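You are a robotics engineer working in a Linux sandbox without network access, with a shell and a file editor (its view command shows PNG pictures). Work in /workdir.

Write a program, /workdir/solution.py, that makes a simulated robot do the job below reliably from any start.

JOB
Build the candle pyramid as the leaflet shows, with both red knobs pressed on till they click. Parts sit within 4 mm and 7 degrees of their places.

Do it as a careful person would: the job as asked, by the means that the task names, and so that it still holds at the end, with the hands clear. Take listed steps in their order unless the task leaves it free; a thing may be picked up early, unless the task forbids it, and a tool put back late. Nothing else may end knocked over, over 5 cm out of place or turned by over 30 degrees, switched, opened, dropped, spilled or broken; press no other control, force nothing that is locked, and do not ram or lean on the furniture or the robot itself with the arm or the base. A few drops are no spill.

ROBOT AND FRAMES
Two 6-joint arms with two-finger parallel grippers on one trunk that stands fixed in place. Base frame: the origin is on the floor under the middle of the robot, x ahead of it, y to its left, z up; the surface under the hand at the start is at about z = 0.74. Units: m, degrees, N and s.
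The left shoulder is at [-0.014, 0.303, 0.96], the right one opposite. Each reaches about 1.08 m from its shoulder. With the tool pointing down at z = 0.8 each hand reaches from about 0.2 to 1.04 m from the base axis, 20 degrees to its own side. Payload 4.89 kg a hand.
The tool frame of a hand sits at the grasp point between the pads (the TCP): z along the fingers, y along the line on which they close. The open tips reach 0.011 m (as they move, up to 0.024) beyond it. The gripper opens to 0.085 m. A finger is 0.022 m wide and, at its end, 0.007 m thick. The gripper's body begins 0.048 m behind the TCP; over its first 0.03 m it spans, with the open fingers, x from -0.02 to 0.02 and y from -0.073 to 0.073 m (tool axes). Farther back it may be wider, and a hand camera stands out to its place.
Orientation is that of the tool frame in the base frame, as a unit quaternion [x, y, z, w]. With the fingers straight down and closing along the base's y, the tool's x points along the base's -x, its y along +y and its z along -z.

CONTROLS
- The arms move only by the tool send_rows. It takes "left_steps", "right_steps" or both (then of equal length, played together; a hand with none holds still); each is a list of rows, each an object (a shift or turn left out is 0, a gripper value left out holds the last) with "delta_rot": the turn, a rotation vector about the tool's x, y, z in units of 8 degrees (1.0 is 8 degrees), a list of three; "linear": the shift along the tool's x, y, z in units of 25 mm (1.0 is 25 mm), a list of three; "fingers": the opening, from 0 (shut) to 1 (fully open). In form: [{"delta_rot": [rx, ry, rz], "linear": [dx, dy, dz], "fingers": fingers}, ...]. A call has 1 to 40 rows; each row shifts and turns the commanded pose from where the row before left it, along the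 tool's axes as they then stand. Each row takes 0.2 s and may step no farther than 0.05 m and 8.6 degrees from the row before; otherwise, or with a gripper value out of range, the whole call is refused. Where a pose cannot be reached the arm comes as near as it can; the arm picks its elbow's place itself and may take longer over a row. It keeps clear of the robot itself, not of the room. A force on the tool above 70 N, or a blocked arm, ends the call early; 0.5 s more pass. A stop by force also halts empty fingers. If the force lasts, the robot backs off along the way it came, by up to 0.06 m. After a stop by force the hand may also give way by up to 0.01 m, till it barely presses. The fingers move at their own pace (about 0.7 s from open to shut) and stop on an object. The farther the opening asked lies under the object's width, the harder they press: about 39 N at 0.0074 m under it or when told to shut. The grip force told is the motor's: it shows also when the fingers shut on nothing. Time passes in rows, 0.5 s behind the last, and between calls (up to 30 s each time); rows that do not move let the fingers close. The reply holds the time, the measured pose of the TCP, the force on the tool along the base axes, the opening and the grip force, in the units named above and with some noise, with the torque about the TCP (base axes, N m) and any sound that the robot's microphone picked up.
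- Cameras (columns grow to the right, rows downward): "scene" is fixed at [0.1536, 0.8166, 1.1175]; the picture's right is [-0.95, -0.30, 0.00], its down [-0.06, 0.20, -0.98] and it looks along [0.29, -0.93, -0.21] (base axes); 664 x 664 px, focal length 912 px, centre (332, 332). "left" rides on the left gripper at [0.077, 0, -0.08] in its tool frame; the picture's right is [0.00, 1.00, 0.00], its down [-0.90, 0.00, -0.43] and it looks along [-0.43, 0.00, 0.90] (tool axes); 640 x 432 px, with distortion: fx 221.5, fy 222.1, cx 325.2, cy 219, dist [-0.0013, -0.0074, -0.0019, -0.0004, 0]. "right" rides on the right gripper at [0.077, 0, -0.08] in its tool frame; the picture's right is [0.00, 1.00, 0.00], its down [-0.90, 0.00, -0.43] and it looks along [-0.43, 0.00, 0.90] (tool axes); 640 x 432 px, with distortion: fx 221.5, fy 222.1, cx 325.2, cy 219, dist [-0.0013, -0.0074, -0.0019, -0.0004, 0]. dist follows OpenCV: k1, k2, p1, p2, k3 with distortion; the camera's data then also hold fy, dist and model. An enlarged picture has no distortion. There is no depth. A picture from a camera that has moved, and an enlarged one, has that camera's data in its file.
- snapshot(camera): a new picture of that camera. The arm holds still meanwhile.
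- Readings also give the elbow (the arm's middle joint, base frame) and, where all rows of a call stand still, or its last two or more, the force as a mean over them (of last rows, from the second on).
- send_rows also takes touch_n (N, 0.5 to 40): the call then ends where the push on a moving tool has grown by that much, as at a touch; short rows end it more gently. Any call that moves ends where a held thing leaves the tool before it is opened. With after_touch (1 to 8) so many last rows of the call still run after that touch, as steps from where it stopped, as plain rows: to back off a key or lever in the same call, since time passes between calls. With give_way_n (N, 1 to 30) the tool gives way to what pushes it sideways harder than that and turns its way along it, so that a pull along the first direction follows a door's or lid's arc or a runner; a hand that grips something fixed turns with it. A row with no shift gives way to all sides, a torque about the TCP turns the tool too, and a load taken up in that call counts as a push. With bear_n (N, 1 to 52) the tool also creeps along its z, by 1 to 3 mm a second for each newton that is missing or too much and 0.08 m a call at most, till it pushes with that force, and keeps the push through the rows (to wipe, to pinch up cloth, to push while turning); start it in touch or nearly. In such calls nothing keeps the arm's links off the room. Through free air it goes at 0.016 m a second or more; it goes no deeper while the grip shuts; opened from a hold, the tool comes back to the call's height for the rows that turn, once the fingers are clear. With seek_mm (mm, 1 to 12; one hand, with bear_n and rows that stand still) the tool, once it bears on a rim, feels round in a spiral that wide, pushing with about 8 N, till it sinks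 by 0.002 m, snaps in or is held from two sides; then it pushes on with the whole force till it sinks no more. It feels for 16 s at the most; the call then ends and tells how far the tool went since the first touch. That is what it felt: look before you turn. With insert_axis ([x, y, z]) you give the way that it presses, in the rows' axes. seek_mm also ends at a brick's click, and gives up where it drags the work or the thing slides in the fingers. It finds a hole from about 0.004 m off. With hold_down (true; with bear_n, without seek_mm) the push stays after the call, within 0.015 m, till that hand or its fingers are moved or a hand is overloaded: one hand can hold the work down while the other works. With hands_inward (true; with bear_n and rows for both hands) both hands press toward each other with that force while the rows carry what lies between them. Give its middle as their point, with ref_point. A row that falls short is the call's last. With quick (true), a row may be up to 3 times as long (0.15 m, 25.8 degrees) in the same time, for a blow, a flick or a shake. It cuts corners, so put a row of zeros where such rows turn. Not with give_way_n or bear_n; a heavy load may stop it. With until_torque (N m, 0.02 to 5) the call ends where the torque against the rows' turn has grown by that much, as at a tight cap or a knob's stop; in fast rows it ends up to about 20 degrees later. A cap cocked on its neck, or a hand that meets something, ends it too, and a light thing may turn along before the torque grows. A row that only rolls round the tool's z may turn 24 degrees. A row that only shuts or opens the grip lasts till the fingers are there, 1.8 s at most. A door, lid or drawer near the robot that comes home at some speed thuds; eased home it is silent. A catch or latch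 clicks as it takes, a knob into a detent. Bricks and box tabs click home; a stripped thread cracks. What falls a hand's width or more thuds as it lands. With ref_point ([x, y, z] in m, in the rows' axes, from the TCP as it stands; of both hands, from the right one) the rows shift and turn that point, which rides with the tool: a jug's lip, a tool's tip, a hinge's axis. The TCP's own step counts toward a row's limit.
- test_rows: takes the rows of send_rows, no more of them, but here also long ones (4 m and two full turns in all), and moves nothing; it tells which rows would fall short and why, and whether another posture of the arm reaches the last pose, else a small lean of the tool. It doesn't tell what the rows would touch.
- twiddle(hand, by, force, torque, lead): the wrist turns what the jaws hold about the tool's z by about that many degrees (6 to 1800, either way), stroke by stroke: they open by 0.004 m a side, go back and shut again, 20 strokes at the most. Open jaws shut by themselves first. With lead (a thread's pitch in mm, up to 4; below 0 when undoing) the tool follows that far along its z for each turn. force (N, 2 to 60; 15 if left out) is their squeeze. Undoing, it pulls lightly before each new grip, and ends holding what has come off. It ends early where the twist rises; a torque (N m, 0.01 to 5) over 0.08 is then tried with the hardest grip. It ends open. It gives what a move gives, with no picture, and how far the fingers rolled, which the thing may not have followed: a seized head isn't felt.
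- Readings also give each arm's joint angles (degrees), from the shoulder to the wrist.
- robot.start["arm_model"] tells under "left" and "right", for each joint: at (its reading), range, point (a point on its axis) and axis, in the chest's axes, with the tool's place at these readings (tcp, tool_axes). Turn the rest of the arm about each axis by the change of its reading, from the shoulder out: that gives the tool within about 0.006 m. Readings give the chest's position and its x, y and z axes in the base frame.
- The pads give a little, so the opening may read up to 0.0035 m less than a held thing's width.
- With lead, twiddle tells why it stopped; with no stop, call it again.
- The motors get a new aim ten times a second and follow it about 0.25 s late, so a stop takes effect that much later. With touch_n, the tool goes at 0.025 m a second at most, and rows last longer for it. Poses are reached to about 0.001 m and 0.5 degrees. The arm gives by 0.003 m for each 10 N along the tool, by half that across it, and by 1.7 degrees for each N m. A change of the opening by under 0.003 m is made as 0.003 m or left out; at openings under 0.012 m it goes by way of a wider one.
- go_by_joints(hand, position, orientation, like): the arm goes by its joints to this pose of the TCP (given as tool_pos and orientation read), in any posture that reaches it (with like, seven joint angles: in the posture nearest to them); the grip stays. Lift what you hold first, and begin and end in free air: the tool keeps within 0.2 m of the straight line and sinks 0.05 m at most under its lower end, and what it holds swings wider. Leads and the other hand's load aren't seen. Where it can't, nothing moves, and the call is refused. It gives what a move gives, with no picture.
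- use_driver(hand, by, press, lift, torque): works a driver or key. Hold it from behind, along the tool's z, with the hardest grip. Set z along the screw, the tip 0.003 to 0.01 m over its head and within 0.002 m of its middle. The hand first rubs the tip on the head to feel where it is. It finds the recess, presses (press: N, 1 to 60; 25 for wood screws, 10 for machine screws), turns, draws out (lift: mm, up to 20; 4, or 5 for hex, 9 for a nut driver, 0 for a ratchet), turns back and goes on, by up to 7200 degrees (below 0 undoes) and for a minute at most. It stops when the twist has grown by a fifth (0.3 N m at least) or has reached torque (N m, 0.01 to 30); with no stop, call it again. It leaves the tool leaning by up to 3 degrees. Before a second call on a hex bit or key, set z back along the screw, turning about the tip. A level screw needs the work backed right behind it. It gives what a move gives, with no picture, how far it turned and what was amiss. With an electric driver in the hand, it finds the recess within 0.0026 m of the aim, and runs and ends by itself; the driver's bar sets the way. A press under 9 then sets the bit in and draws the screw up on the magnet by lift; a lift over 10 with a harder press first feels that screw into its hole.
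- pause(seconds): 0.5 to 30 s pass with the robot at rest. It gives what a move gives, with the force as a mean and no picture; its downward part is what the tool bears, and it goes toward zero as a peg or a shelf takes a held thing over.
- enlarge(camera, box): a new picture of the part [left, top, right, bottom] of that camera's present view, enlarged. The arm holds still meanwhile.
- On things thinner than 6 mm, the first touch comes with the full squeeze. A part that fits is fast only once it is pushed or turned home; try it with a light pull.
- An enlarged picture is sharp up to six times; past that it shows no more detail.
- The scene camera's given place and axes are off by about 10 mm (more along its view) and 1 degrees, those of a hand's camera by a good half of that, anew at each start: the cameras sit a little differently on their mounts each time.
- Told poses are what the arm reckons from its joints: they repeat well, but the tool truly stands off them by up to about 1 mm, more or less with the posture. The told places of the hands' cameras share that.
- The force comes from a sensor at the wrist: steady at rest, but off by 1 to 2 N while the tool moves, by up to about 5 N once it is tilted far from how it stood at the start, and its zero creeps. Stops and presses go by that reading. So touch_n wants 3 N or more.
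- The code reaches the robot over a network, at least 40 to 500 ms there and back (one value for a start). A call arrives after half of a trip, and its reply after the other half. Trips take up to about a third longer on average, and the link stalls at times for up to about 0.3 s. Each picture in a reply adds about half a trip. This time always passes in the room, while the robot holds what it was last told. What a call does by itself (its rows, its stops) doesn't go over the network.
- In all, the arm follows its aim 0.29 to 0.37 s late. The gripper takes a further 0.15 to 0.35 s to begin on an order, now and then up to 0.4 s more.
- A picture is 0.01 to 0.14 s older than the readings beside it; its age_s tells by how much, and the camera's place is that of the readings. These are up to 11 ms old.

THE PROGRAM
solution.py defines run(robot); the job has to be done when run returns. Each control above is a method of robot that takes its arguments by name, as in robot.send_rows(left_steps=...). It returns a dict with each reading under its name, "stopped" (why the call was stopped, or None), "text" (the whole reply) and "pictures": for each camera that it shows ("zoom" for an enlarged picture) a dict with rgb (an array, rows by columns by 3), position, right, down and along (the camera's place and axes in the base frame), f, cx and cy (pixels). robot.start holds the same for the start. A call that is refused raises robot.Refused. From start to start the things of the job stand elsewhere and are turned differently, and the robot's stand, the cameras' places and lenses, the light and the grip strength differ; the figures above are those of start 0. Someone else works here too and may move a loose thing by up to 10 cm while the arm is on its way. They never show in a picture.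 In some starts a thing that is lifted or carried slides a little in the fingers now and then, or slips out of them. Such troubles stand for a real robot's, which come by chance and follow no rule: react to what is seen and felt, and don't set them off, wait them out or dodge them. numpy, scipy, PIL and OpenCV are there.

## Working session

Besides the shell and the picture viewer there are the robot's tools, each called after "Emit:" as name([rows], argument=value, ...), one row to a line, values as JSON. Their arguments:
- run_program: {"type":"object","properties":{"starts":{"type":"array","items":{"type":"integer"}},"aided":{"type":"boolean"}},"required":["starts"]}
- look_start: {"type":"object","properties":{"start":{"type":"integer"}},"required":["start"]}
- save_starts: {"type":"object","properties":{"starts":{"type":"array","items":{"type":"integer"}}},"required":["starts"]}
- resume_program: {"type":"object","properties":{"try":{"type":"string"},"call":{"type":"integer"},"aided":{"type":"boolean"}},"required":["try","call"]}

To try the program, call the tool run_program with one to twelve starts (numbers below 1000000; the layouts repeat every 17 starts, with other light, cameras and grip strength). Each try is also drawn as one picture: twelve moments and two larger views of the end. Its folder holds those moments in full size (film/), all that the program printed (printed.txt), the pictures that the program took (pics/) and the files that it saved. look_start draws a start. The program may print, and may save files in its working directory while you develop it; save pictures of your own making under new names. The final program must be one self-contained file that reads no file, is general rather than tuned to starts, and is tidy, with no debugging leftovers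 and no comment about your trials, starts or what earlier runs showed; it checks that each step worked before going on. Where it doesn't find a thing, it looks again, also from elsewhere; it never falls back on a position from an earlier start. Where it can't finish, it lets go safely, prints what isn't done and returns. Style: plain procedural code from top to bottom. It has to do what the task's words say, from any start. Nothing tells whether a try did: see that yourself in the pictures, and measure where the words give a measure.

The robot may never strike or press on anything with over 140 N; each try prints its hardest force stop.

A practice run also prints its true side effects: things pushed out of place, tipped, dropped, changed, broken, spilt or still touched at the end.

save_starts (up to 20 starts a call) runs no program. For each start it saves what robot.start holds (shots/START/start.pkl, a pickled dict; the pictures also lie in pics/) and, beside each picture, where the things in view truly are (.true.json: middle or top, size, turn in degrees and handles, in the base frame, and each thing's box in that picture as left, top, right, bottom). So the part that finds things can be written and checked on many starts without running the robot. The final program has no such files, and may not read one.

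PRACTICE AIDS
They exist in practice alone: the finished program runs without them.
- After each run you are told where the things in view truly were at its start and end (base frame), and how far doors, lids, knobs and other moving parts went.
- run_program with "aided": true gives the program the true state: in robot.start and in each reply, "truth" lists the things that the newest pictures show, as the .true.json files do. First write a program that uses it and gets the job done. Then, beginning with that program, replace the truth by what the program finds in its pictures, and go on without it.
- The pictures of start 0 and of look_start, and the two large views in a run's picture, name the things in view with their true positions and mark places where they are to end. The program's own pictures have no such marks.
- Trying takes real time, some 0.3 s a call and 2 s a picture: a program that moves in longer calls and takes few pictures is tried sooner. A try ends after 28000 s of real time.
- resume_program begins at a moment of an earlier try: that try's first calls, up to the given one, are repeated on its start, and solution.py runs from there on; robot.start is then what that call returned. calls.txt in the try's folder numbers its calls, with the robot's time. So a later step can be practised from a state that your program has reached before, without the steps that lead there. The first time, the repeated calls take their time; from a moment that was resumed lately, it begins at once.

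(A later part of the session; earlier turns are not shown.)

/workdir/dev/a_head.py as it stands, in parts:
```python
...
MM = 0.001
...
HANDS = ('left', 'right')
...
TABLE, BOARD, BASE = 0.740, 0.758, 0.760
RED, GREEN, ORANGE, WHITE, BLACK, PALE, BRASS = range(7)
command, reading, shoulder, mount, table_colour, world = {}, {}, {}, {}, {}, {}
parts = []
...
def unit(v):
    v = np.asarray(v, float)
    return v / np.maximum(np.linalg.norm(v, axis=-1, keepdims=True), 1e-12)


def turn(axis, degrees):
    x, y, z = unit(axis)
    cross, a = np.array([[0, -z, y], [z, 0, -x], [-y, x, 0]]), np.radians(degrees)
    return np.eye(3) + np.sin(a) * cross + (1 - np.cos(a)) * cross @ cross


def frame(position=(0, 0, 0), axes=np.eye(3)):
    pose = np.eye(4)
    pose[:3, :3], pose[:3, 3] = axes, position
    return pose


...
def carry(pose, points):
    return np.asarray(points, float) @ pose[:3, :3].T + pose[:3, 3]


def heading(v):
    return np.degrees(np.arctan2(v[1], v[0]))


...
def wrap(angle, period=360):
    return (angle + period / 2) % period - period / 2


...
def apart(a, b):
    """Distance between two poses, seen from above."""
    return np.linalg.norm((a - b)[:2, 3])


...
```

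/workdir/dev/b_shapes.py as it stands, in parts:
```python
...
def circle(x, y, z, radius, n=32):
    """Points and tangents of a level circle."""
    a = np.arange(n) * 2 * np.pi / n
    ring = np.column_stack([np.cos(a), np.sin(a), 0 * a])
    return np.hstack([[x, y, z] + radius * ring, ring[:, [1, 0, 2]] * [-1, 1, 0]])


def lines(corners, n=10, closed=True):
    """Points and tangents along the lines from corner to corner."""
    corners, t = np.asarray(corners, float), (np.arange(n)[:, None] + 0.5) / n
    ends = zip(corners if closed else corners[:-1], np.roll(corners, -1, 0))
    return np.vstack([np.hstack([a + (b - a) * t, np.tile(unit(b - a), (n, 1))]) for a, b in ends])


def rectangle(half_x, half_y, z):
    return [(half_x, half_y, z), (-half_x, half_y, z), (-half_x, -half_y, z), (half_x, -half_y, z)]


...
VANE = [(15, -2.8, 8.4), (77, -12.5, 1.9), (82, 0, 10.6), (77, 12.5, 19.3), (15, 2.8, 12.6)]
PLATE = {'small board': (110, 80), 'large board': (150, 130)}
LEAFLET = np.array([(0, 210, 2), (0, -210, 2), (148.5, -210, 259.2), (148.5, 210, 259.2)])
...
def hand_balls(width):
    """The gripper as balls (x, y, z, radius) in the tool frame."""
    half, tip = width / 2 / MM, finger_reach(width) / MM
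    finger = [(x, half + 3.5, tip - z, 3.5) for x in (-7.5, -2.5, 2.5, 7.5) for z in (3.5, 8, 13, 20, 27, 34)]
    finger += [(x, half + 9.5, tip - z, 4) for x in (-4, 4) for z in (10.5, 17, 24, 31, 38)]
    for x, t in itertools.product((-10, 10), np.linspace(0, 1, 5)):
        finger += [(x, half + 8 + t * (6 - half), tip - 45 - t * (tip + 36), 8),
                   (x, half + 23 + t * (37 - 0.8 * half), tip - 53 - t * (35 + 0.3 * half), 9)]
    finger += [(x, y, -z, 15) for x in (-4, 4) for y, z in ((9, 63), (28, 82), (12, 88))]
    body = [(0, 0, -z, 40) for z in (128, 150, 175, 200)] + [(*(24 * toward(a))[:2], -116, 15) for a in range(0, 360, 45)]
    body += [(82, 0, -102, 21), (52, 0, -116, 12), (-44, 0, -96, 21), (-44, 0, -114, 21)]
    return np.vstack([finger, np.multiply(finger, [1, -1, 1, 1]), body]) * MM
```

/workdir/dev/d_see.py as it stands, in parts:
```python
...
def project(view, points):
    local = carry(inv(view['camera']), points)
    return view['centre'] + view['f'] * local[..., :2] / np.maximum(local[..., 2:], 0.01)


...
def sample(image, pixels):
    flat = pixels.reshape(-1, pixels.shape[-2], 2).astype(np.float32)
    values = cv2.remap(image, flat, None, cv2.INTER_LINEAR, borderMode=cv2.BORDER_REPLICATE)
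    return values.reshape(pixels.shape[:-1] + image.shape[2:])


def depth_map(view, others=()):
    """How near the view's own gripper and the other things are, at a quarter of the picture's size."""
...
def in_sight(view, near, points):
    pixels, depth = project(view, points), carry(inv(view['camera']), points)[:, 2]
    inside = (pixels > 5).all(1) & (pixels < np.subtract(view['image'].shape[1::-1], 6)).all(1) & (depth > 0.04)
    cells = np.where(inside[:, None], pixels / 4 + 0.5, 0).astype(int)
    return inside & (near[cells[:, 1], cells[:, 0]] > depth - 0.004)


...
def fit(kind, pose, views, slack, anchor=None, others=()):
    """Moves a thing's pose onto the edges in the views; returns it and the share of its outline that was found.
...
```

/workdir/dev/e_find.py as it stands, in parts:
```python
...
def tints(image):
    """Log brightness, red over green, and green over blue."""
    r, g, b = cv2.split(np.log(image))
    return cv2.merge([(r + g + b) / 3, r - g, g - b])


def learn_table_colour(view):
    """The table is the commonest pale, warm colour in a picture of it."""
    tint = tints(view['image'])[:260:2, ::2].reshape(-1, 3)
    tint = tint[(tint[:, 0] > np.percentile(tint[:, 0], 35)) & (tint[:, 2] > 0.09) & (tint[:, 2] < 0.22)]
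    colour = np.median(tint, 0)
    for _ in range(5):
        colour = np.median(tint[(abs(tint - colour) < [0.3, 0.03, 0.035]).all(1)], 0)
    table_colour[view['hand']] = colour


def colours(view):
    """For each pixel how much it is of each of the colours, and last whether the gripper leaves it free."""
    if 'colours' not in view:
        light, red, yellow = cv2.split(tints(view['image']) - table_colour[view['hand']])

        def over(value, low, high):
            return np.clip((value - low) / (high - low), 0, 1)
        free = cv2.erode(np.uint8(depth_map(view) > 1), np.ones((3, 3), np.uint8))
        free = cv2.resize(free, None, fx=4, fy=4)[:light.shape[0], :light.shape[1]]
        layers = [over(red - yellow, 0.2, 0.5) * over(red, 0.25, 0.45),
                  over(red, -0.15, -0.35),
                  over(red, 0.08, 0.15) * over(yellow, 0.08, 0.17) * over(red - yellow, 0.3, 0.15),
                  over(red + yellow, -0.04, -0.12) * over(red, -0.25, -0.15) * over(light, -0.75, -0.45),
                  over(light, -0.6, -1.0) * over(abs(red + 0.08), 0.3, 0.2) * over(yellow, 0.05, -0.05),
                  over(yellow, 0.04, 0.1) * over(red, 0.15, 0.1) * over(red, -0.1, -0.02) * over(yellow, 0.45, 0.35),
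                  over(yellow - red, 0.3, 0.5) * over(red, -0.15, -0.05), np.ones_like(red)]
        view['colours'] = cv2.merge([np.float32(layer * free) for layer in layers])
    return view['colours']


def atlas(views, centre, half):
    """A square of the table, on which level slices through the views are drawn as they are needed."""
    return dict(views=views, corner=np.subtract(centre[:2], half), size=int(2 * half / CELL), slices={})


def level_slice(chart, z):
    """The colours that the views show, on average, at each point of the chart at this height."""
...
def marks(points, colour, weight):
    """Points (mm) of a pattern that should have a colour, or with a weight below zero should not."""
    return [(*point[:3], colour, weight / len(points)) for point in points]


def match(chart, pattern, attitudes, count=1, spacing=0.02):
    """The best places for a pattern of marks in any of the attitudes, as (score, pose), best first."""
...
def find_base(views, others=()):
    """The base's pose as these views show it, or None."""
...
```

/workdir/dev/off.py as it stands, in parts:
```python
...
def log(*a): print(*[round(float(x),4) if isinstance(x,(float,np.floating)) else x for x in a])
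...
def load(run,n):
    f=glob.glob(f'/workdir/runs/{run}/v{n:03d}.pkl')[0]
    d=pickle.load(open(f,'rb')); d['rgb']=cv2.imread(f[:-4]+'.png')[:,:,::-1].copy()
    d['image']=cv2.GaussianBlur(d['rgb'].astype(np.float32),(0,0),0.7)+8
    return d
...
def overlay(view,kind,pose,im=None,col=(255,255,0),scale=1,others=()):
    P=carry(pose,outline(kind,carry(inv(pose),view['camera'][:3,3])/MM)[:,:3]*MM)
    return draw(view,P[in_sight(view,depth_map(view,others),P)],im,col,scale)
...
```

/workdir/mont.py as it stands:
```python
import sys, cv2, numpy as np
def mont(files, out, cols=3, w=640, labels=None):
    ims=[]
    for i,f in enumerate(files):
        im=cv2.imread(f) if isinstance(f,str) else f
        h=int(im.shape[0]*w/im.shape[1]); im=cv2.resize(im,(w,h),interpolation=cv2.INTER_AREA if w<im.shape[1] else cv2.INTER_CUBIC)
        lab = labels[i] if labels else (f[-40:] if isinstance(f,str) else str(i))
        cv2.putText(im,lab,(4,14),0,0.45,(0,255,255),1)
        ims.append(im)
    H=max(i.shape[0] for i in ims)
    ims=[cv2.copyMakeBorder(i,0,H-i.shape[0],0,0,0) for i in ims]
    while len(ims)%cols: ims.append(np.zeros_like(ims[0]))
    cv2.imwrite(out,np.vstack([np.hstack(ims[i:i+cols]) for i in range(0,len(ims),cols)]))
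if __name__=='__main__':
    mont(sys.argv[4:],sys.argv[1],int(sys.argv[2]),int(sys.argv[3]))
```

```bash
cd /workdir; ls runs/009_start102 | head -70 | tr '\n' ' '; cat >> dev/off.py <<'E'
def state(run):
    d=glob.glob(f'/workdir/runs/{run}')[0]
    st=pickle.load(open(d+'/state.pkl','rb')); mount.update(st['mount']); table_colour.update(st['table']); world.clear(); world['base']=st['base']; parts.clear(); shoulder.update(st['shoulder'])
    import re
    ns=[int(x) for l in open(d+'/log.txt') if 'overview' in l for x in re.findall(r'\d+',l.split('overview')[1])]
    return [load(run,n) for n in ns]
E
cd dev; cat > t6.py <<'E'
from off import *
ims=[]
for s in (102,104,110,113):
    V=state(f'*_start{s}')
    ims+=[v['rgb'][:,:,::-1] for v in V]
mont(ims,'/workdir/v/a.png',8,240)
ims=[]
for s in (102,104,110,113,107,116):
    V=state(f'*_start{s}')
    ch=atlas(V,world['base'][:3,3],0.55)
    pal=np.array([[0,0,255],[0,200,0],[0,140,255],[255,255,255],[255,0,0],[90,130,130],[0,255,255]],float)
    for z in (0.758,):
        L=level_slice(ch,z)/255.
        ims.append(np.uint8(np.clip(np.einsum('kij,kc->ijc',L,pal),0,255))[::-1,::-1].copy())
mont(ims,'/workdir/v/b.png',3,640)
E
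python3 t6.py
```

```text
calls.txt film film.png log.txt pics printed.txt solution.py state.pkl v001.pkl v001.png v002.pkl v002.png v003.pkl v003.png v004.pkl v004.png v005.pkl v005.png v006.pkl v006.png v007.pkl v007.png v008.pkl v008.png v009.pkl v009.png v010.pkl v010.png v011.pkl v011.png v012.pkl v012.png v013.pkl v013.png v014.pkl v014.png v015.pkl v015.png v016.pkl v016.png v017.pkl v017.png v018.pkl v018.png v019.pkl v019.png v020.pkl v020.png v021.pkl v021.png 
```

View /workdir/v/b.png

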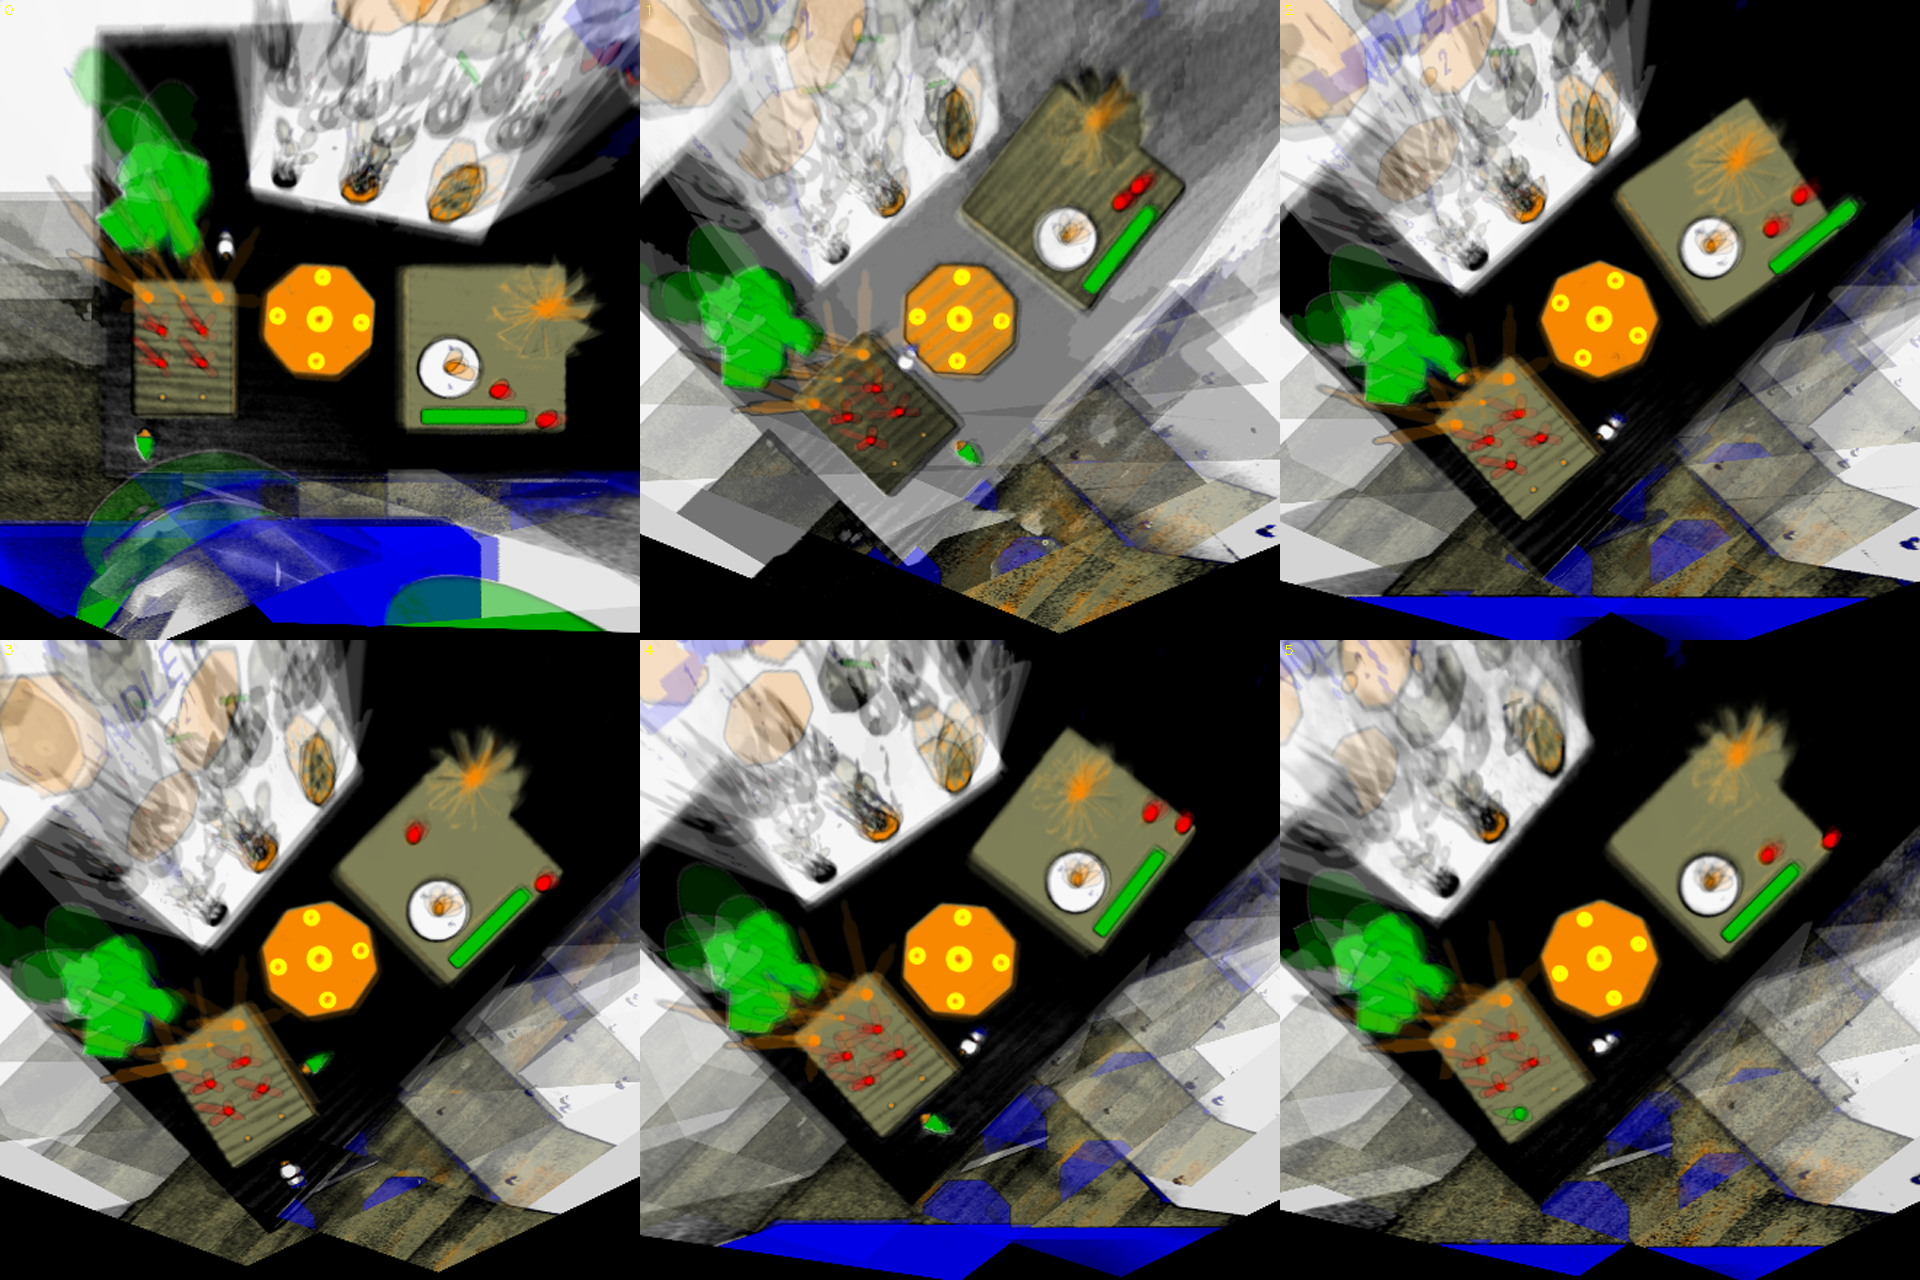

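```bash
cd /workdir/dev; cat > t7.py <<'E'
from off import *
for s in range(102,119):
    V=state(f'*_start{s}')
    for h in HANDS:
        ring=carry(world['base'],np.vstack([circle(0,0,-20,r,60)[:,:3] for r in (112,120,128)])*MM)
        S=[]
        for v in V:
            if v['hand']==h:
                p=ring[in_sight(v,depth_map(v),ring)]
                if len(p)>10: S.append(sample(tints(v['image']),project(v,p)[None])[0])
        print(s,h,table_colour[h],np.median(np.vstack(S),0),[round(float(np.median(x[:,0])),2) for x in S],end=' | ' if h=='left' else '\n')
E
python3 t7.py | sed 's/  */ /g'
```

```text
102 left [4.9302 0.0613 0.152 ] [4.9696 0.0647 0.1551] [4.92, 4.92, 4.97, 5.02] | 102 right [4.9107 0.0607 0.1206] [4.9969 0.0595 0.1116] [4.97, 5.0, 5.03, 4.97]
103 left [4.9101 0.1048 0.1637] [4.9385 0.1121 0.1673] [4.87, 4.9, 4.99, 4.98] | 103 right [5.0462 0.0947 0.1525] [5.0013 0.1017 0.1586] [4.97, 5.04, 4.96, 5.03]
104 left [5.1085 0.0715 0.114 ] [4.9553 0.0879 0.1295] [4.89, 4.94, 4.98, 4.97] | 104 right [4.413 0.1512 0.1881] [4.9197 0.0821 0.1226] [4.99, 4.81, 4.89, 5.0]
105 left [4.9451 0.1151 0.1927] [4.8893 0.0763 0.103 ] [4.88, 4.88, 4.92, 4.87] | 105 right [5.0275 0.0915 0.1247] [4.918 0.1065 0.1505] [4.91, 4.92, 4.85, 5.01]
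106 left [5.1519 0.0787 0.1334] [5.1509 0.0862 0.1467] [5.05, 5.16, 5.14, 5.18] | 106 right [5.0519 0.0852 0.1343] [5.2001 0.0904 0.1352] [5.21, 5.24, 5.14, 5.27]
107 left [4.806 0.0808 0.1179] [4.8388 0.088 0.127 ] [4.76, 4.85, 4.87, 4.92] | 107 right [4.8824 0.09 0.1089] [4.8752 0.0946 0.1135] [4.85, 4.9, 4.85, 4.91]
108 left [4.9111 0.1067 0.1559] [4.8811 0.1151 0.1609] [4.85, 4.86, 4.98, 4.87] | 108 right [4.9815 0.0905 0.16 ] [4.959 0.1001 0.171 ] [5.0, 4.96, 4.93, 4.97]
109 left [4.8601 0.0939 0.1238] [4.8478 0.1044 0.1317] [4.82, 4.81, 4.9, 4.85] | 109 right [4.8975 0.0917 0.1238] [4.939 0.1006 0.1384] [4.92, 4.94, 4.96, 4.95]
110 left [4.8503 0.1209 0.171 ] [4.811 0.1314 0.1784] [4.83, 4.79, 4.85, 4.75] | 110 right [4.933 0.0933 0.1361] [4.9467 0.0974 0.1422] [5.0, 4.97, 4.93, 4.9]
111 left [4.9626 0.0603 0.1193] [4.8896 0.0674 0.1264] [4.86, 4.92, 4.91, 4.88] | 111 right [5.0131 0.0985 0.139 ] [5.0381 0.1117 0.1564] [5.04, 5.03, 5.08, 5.01]
112 left [4.8863 0.09 0.1212] [4.8933 0.0974 0.1303] [4.91, 4.93, 4.95, 4.79] | 112 right [4.8596 0.0563 0.1046] [4.9104 0.0586 0.1091] [4.88, 4.9, 4.95, 4.92]
113 left [5.0507 0.0588 0.1335] [4.9436 0.0688 0.1463] [4.92, 4.92, 5.05, 4.91] | 113 right [4.9633 0.1017 0.1602] [4.9367 0.1143 0.1773] [4.97, 4.93, 4.91, 4.95]
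114 left [4.9835 0.0722 0.1414] [4.8756 0.0799 0.1494] [4.86, 4.89, 4.88, 4.88] | 114 right [4.789 0.137 0.1625] [4.8755 0.1444 0.1731] [4.83, 4.93, 4.82, 4.91]
115 left [5.0223 0.1068 0.143 ] [4.9977 0.1133 0.1491] [4.92, 5.03, 4.98, 5.04] | 115 right [4.9471 0.2064 0.1982] [5.0427 0.2134 0.2064] [5.07, 5.06, 5.03, 5.01]
116 left [4.9975 0.0737 0.1335] [4.9103 0.0888 0.1497] [4.92, 4.9, 5.04, 4.83] | 116 right [4.8702 0.0766 0.1481] [4.9305 0.0864 0.162 ] [4.9, 4.97, 4.94, 4.91]
117 left [4.9142 0.06 0.1035] [4.8674 0.0695 0.1117] [4.87, 4.89, 4.89, 4.83] | 117 right [4.9176 0.1092 0.1256] [4.8913 0.1193 0.1361] [4.87, 4.88, 4.92, 4.88]
118 left [4.8778 0.021 0.0975] [4.8122 0.0277 0.1032] [4.79, 4.82, 4.91, 4.75] | 118 right [4.8921 0.1369 0.1496] [4.9673 0.1461 0.1613] [4.99, 4.86, 5.05, 4.98]
```

```bash
cd /workdir/dev; python3 - <<'E'
s=open('e_find.py').read()
a=s.index('def learn_table_colour'); b=s.index('def colours')
s=s[:a]+'''def learn_table_colour(hand, views):
    """Takes the table's colour in this hand's camera from a ring round the base."""
    ring = carry(world['base'], np.vstack([circle(0, 0, -20, r, 60)[:, :3] for r in (112, 120, 128)]) * MM)
    seen = [sample(tints(view['image']), project(view, ring)[None])[0, in_sight(view, depth_map(view), ring)] for view in views]
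    table_colour[hand] = np.median(np.vstack(seen), 0)
    for view in views:
        view.pop('colours', None)


'''+s[b:]
s=s.replace("over(red, -0.15, -0.35),","over(red, -0.15, -0.35) * over(yellow, -0.2, -0.05),")
open('e_find.py','w').write(s)
s=open('b_shapes.py').read()
s=s.replace("PLATE = {'small board': (110, 80), 'large board': (150, 130)}","PLATE = {'small board': (85, 115), 'large board': (140, 140)}")
open('b_shapes.py','w').write(s)
s=open('off.py').read()
s=s.replace("    return [load(run,n) for n in ns]","    V=[load(run,n) for n in ns]\n    for h in HANDS: learn_table_colour(h,[v for v in V if v['hand']==h])\n    return V")
open('off.py','w').write(s)
E
cat > t8.py <<'E'
from off import *
for s in range(102,119):
    run=f'*_start{s}'
    V=state(run); B=world['base']
    out=[]
    for n in (1,2):
        v=load(run,n); table_colour[v['hand']]=np.float32([4.93,0.10,0.14])
        p=find_base([v]); out.append(None if p is None else (round(apart(p,B)*1000), round(wrap(heading(p[:3,0])-heading(B[:3,0]),180))))
    print(s,out,end='; ')
print()
ims=[]
for s in (102,104,116):
    V=state(f'*_start{s}')
    ch=atlas(V,world['base'][:3,3],0.5)
    things=[]
    for kind,(a,b) in PLATE.items():
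        t=time.time()
        pat=marks(lines(rectangle(a-8,b-8,0),6),PALE,1)+marks(lines(rectangle(a+10,b+10,-10),6),PALE,-1)
        sc,p=match(ch,pat,[frame(BOARD*Z,turn(Z,y)) for y in range(0,180,3)])[0]
        p,sh=fit(kind,p,V,(3,3,0,0,0,1.5)); things.append((kind,p))
        print(s,kind,sc,p[:3,3],heading(p[:3,0]),sh,time.time()-t)
    up=unit(LEAFLET[3]-LEAFLET[0]); t=time.time()
    pat=marks([y*Y+h*up for y in np.linspace(-190,190,7) for h in (10,)]+[y*Y+h*up for y in (-195,195) for h in (50,90,130)],WHITE,1)+marks([(-14,y,0) for y in np.linspace(-190,190,7)]+[y*Y+h*up for y in (-228,228) for h in (10,50,90)],WHITE,-1)
    away=heading(world['base'][:3,3])
    sc,p=match(ch,pat,[frame(TABLE*Z,turn(Z,away+y)) for y in range(-90,90,3)])[0]
    p,sh=fit('leaflet',p,V,(4,4,0,0,2,1.5)); things.append(('leaflet',p))
    print(s,'leaflet',sc,p[:3,3],heading(p[:3,0]),p[:3,2],sh,time.time()-t)
    for v in (V[0],V[3],V[5]):
        im=None
        for k,p in things: im=overlay(v,k,p,im,scale=1)
        ims.append(im)
mont(ims,'/workdir/v/a.png',3,640)
E
python3 t8.py
```

```text
102 [(14, 0), (7, -1)]; 103 [(11, -1), (5, -1)]; 104 [(10, 0), (16, 3)]; 105 [(5, 1), (1, 1)]; 106 [(6, 0), (15, -2)]; 107 [(1, 1), (5, 1)]; 108 [(9, 0), (2, -1)]; 109 [(11, 0), (4, 0)]; 110 [(10, -1), (3, 1)]; 111 [(9, 0), (10, -5)]; 112 [(15, 0), (4, 0)]; 113 [(8, 0), (4, 0)]; 114 [(4, 1), (6, 0)]; 115 [(7, 0), (4, 0)]; 116 [(7, 0), (5, 0)]; 117 [(11, 0), (2, 0)]; 118 [(15, 0), (8, 0)]; 
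102 small board 0.7323529720306396 [ 0.4707 -0.0799  0.758 ] 89.96881385176393 0.8987133663295789 0.6911509037017822
102 large board 0.6153597235679626 [ 0.4686 -0.6099  0.758 ] 89.89255872987992 0.6049550266408587 0.5118439197540283
102 leaflet 0.9357466101646423 [ 0.714  -0.3996  0.74  ] -12.353314905179117 [-0.019   0.0043  0.9998] 0.7464635687581157 0.5278570652008057
104 small board 0.7616013288497925 [0.5664 0.1692 0.758 ] 135.00069387249366 0.9098125200710798 0.6697187423706055
104 large board 0.5370915532112122 [ 0.9453 -0.1775  0.758 ] 51.83843885957618 0.7814918023857081 0.5403521060943604
104 leaflet 0.9194570183753967 [0.9293 0.1068 0.74  ] 41.136606120303846 [-0.0096 -0.0084  0.9999] 0.7660542818340524 0.5290937423706055
116 small board 0.7478758692741394 [0.4929 0.3096 0.758 ] 126.74603963925377 0.8730465057819979 0.6784908771514893
116 large board 0.5821895599365234 [ 0.8702 -0.064   0.758 ] 44.978977593500396 0.6974468538683617 0.5504672527313232
116 leaflet 0.922171950340271 [0.8985 0.3035 0.74  ] 49.22452282390474 [-0.0124 -0.0143  0.9998] 0.7075531359652707 0.5273385047912598
```

View /workdir/v/a.png

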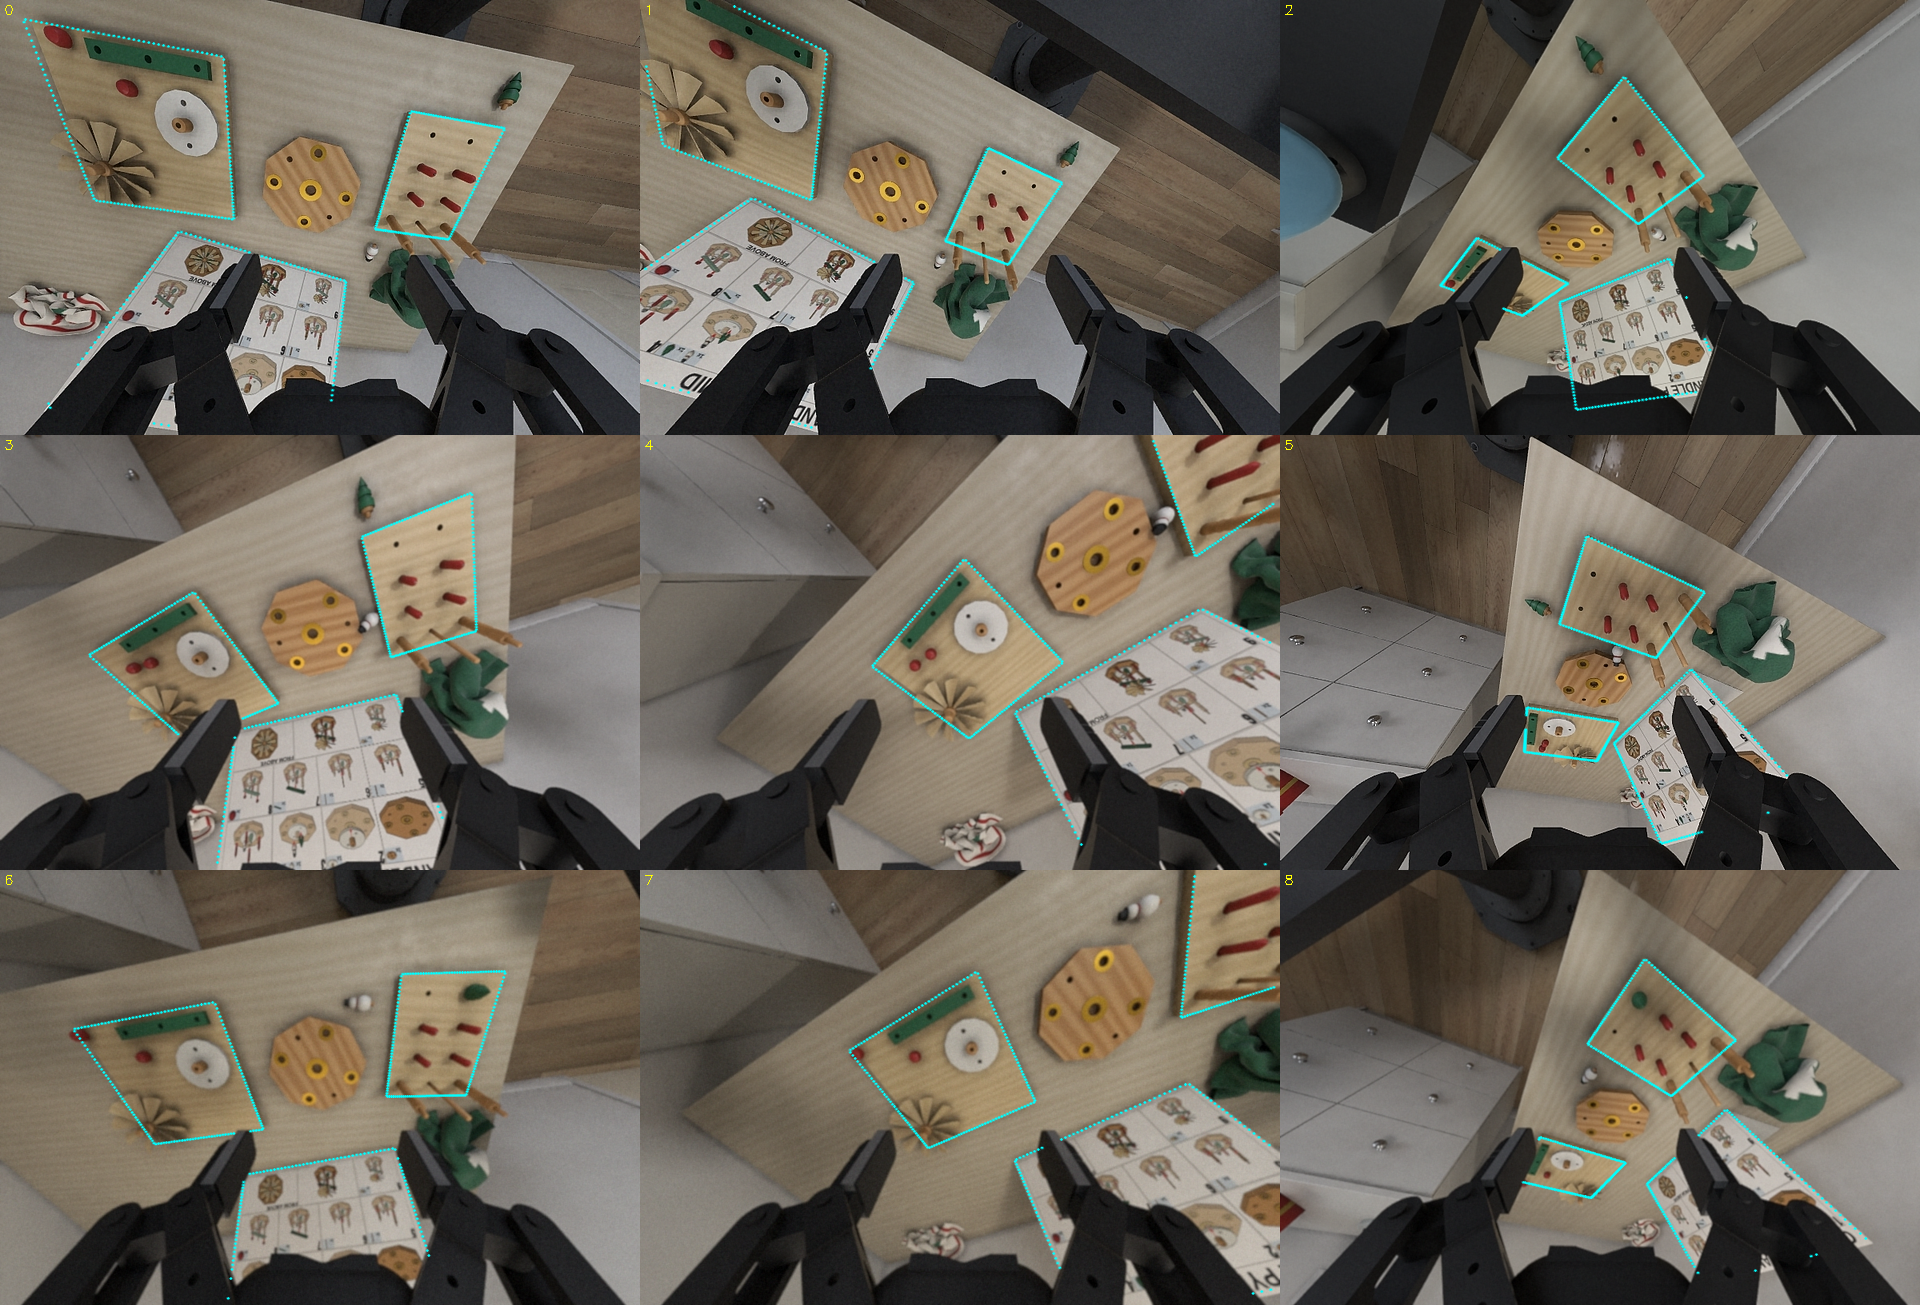

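```bash
cd /workdir/dev; python3 - <<'E'
s=open('b_shapes.py').read()
s=s.replace("""    finger += [(x, y, -z, 15) for x in (-4, 4) for y, z in ((9, 63), (28, 82), (12, 88))]
""","""    finger += [(x, y, -z, 15) for x in (-4, 4) for y, z in ((9, 63), (28, 82), (12, 88))]
    finger += [(x, y, -53.5, 6) for x in (-15, 15) for y in (0, 8, 16)]
""")
open('b_shapes.py','w').write(s)
E
cat > t8.py <<'E'
from off import *
import off
for s in (102,104,116):
    V=state(f'*_start{s}')
    ch=atlas(V,world['base'][:3,3],0.5)
    kind='large board'; R=[]
    a,b=135,140
    pat=marks(lines(rectangle(a-8,b-8,0),6),PALE,1)+marks(lines(rectangle(a+10,b+10,-10),6),PALE,-1)
    sc,p0=match(ch,pat,[frame(BOARD*Z,turn(Z,y)) for y in range(0,180,3)])[0]
    for a in (130,132.5,135,137.5):
        for b in (135,137.5,140,142.5):
            PLATE[kind]=(a,b)
            p,sh=fit(kind,p0,V,(3,3,0,0,0,1.5)); R.append((round(float(sh),2),a,b,p[:2,3].round(4).tolist(),round(float(heading(p[:3,0])))))
    print(sorted(R)[-3:])
    up=unit(LEAFLET[3]-LEAFLET[0]); t=time.time()
    pat=marks([y*Y+h*up for y in np.linspace(-190,190,7) for h in (10,)]+[y*Y+h*up for y in (-195,195) for h in (50,90,130)],WHITE,1)+marks([(-14,y,0) for y in np.linspace(-190,190,7)]+[y*Y+h*up for y in (-228,228) for h in (10,50,90)],WHITE,-1)
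    away=heading(world['base'][:3,3])
    sc,p0=match(ch,pat,[frame(TABLE*Z,turn(Z,away+y)) for y in range(-90,90,3)])[0]
    R=[]; L0=LEAFLET.copy()
    for w in (200,205,210):
        for h in (297,305,315,325,335):
            LEAFLET[:]=[(0,w,2),(0,-w,2),(h*.5,-w,2+h*.866),(h*.5,w,2+h*.866)]
            p,sh=fit('leaflet',p0,V,(4,4,0,0,2,1.5)); R.append((round(float(sh),2),w,h,round(float(np.degrees(np.arcsin(p[2,0]))),1)))
    LEAFLET[:]=L0
    print(sorted(R)[-4:])
E
python3 t8.py
```

```text
[(0.68, 135, 142.5, [0.4685, -0.6048], 90), (0.69, 135, 135, [0.4734, -0.6048], 90), (0.71, 135, 140, [0.4686, -0.6048], 90)]
[(0.8, 210, 315, 1.3), (0.81, 210, 297, 1.2), (0.81, 210, 305, 1.3), (0.81, 210, 335, 1.4)]
[(0.79, 132.5, 140, [0.9395, -0.1729], 142), (0.83, 137.5, 140, [0.9433, -0.1759], 142), (0.87, 135, 140, [0.9414, -0.1745], 142)]
[(0.8, 210, 297, 0.8), (0.8, 210, 315, 0.9), (0.82, 210, 325, 1.0), (0.84, 210, 335, 0.9)]
[(0.73, 137.5, 140, [0.8684, -0.0622], 135), (0.77, 135, 135, [0.8705, -0.0567], 135), (0.79, 135, 140, [0.8667, -0.0606], 135)]
[(0.72, 210, 305, 1.2), (0.72, 210, 315, 1.2), (0.72, 210, 335, 1.0), (0.73, 210, 325, 1.3)]
```

```bash
cd /workdir/dev; cat > t8.py <<'E'
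from off import *
import off
for s in (102,104,106,115,110):
    V=state(f'*_start{s}')
    ch=atlas(V,world['base'][:3,3],0.5)
    up=unit(LEAFLET[3]-LEAFLET[0]); t=time.time()
    pat=marks([y*Y+h*up for y in np.linspace(-190,190,7) for h in (10,)]+[y*Y+h*up for y in (-195,195) for h in (50,90,130)],WHITE,1)+marks([(-14,y,0) for y in np.linspace(-190,190,7)]+[y*Y+h*up for y in (-228,228) for h in (10,50,90)],WHITE,-1)
    away=heading(world['base'][:3,3])
    sc,p0=match(ch,pat,[frame(TABLE*Z,turn(Z,away+y)) for y in range(-90,90,3)])[0]
    R=[]; L0=LEAFLET.copy()
    for w in (210,):
        for h in range(325,375,5):
            LEAFLET[:]=[(0,w,2),(0,-w,2),(h*.485,-w,2+h*.875),(h*.485,w,2+h*.875)]
            p,sh=fit('leaflet',p0,V,(4,4,0,0,1,1.5)); R.append((round(float(sh),2),w,h,round(float(np.degrees(np.arcsin(p[2,0]))),1)))
    LEAFLET[:]=L0
    print(sorted(R)[-3:])
E
python3 t8.py
```

```text
[(0.83, 210, 355, 0.3), (0.83, 210, 365, 0.3), (0.83, 210, 370, 0.3)]
[(0.86, 210, 365, 0.0), (0.87, 210, 350, 0.0), (0.88, 210, 370, 0.0)]
[(0.77, 210, 360, 0.1), (0.78, 210, 365, 0.1), (0.79, 210, 370, 0.1)]
[(0.82, 210, 330, 0.4), (0.82, 210, 335, 0.5), (0.82, 210, 340, 0.5)]
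[(0.84, 210, 370, 0.3), (0.85, 210, 350, 0.4), (0.85, 210, 360, 0.3)]
```

```bash
cd /workdir/dev; cat > t8.py <<'E'
from off import *
import off
ims=[]
for s in (104,106,110):
    V=state(f'*_start{s}')
    ch=atlas(V,world['base'][:3,3],0.5)
    up=unit(LEAFLET[3]-LEAFLET[0]); t=time.time()
    pat=marks([y*Y+h*up for y in np.linspace(-190,190,7) for h in (10,)]+[y*Y+h*up for y in (-195,195) for h in (50,90,130)],WHITE,1)+marks([(-14,y,0) for y in np.linspace(-190,190,7)]+[y*Y+h*up for y in (-228,228) for h in (10,50,90)],WHITE,-1)
    away=heading(world['base'][:3,3])
    sc,p0=match(ch,pat,[frame(TABLE*Z,turn(Z,away+y)) for y in range(-90,90,3)])[0]
    h=350;w=210
    LEAFLET[:]=[(0,w,2),(0,-w,2),(h*.485,-w,2+h*.875),(h*.485,w,2+h*.875)]
    p,sh=fit('leaflet',p0,V,(4,4,0,0,1,1.5))
    ims.append(overlay(V[5],'leaflet',p)); ims.append(overlay(V[1],'leaflet',p))
mont(ims,'/workdir/v/a.png',3,500)
E
python3 t8.py
```

```text
(no output)
```

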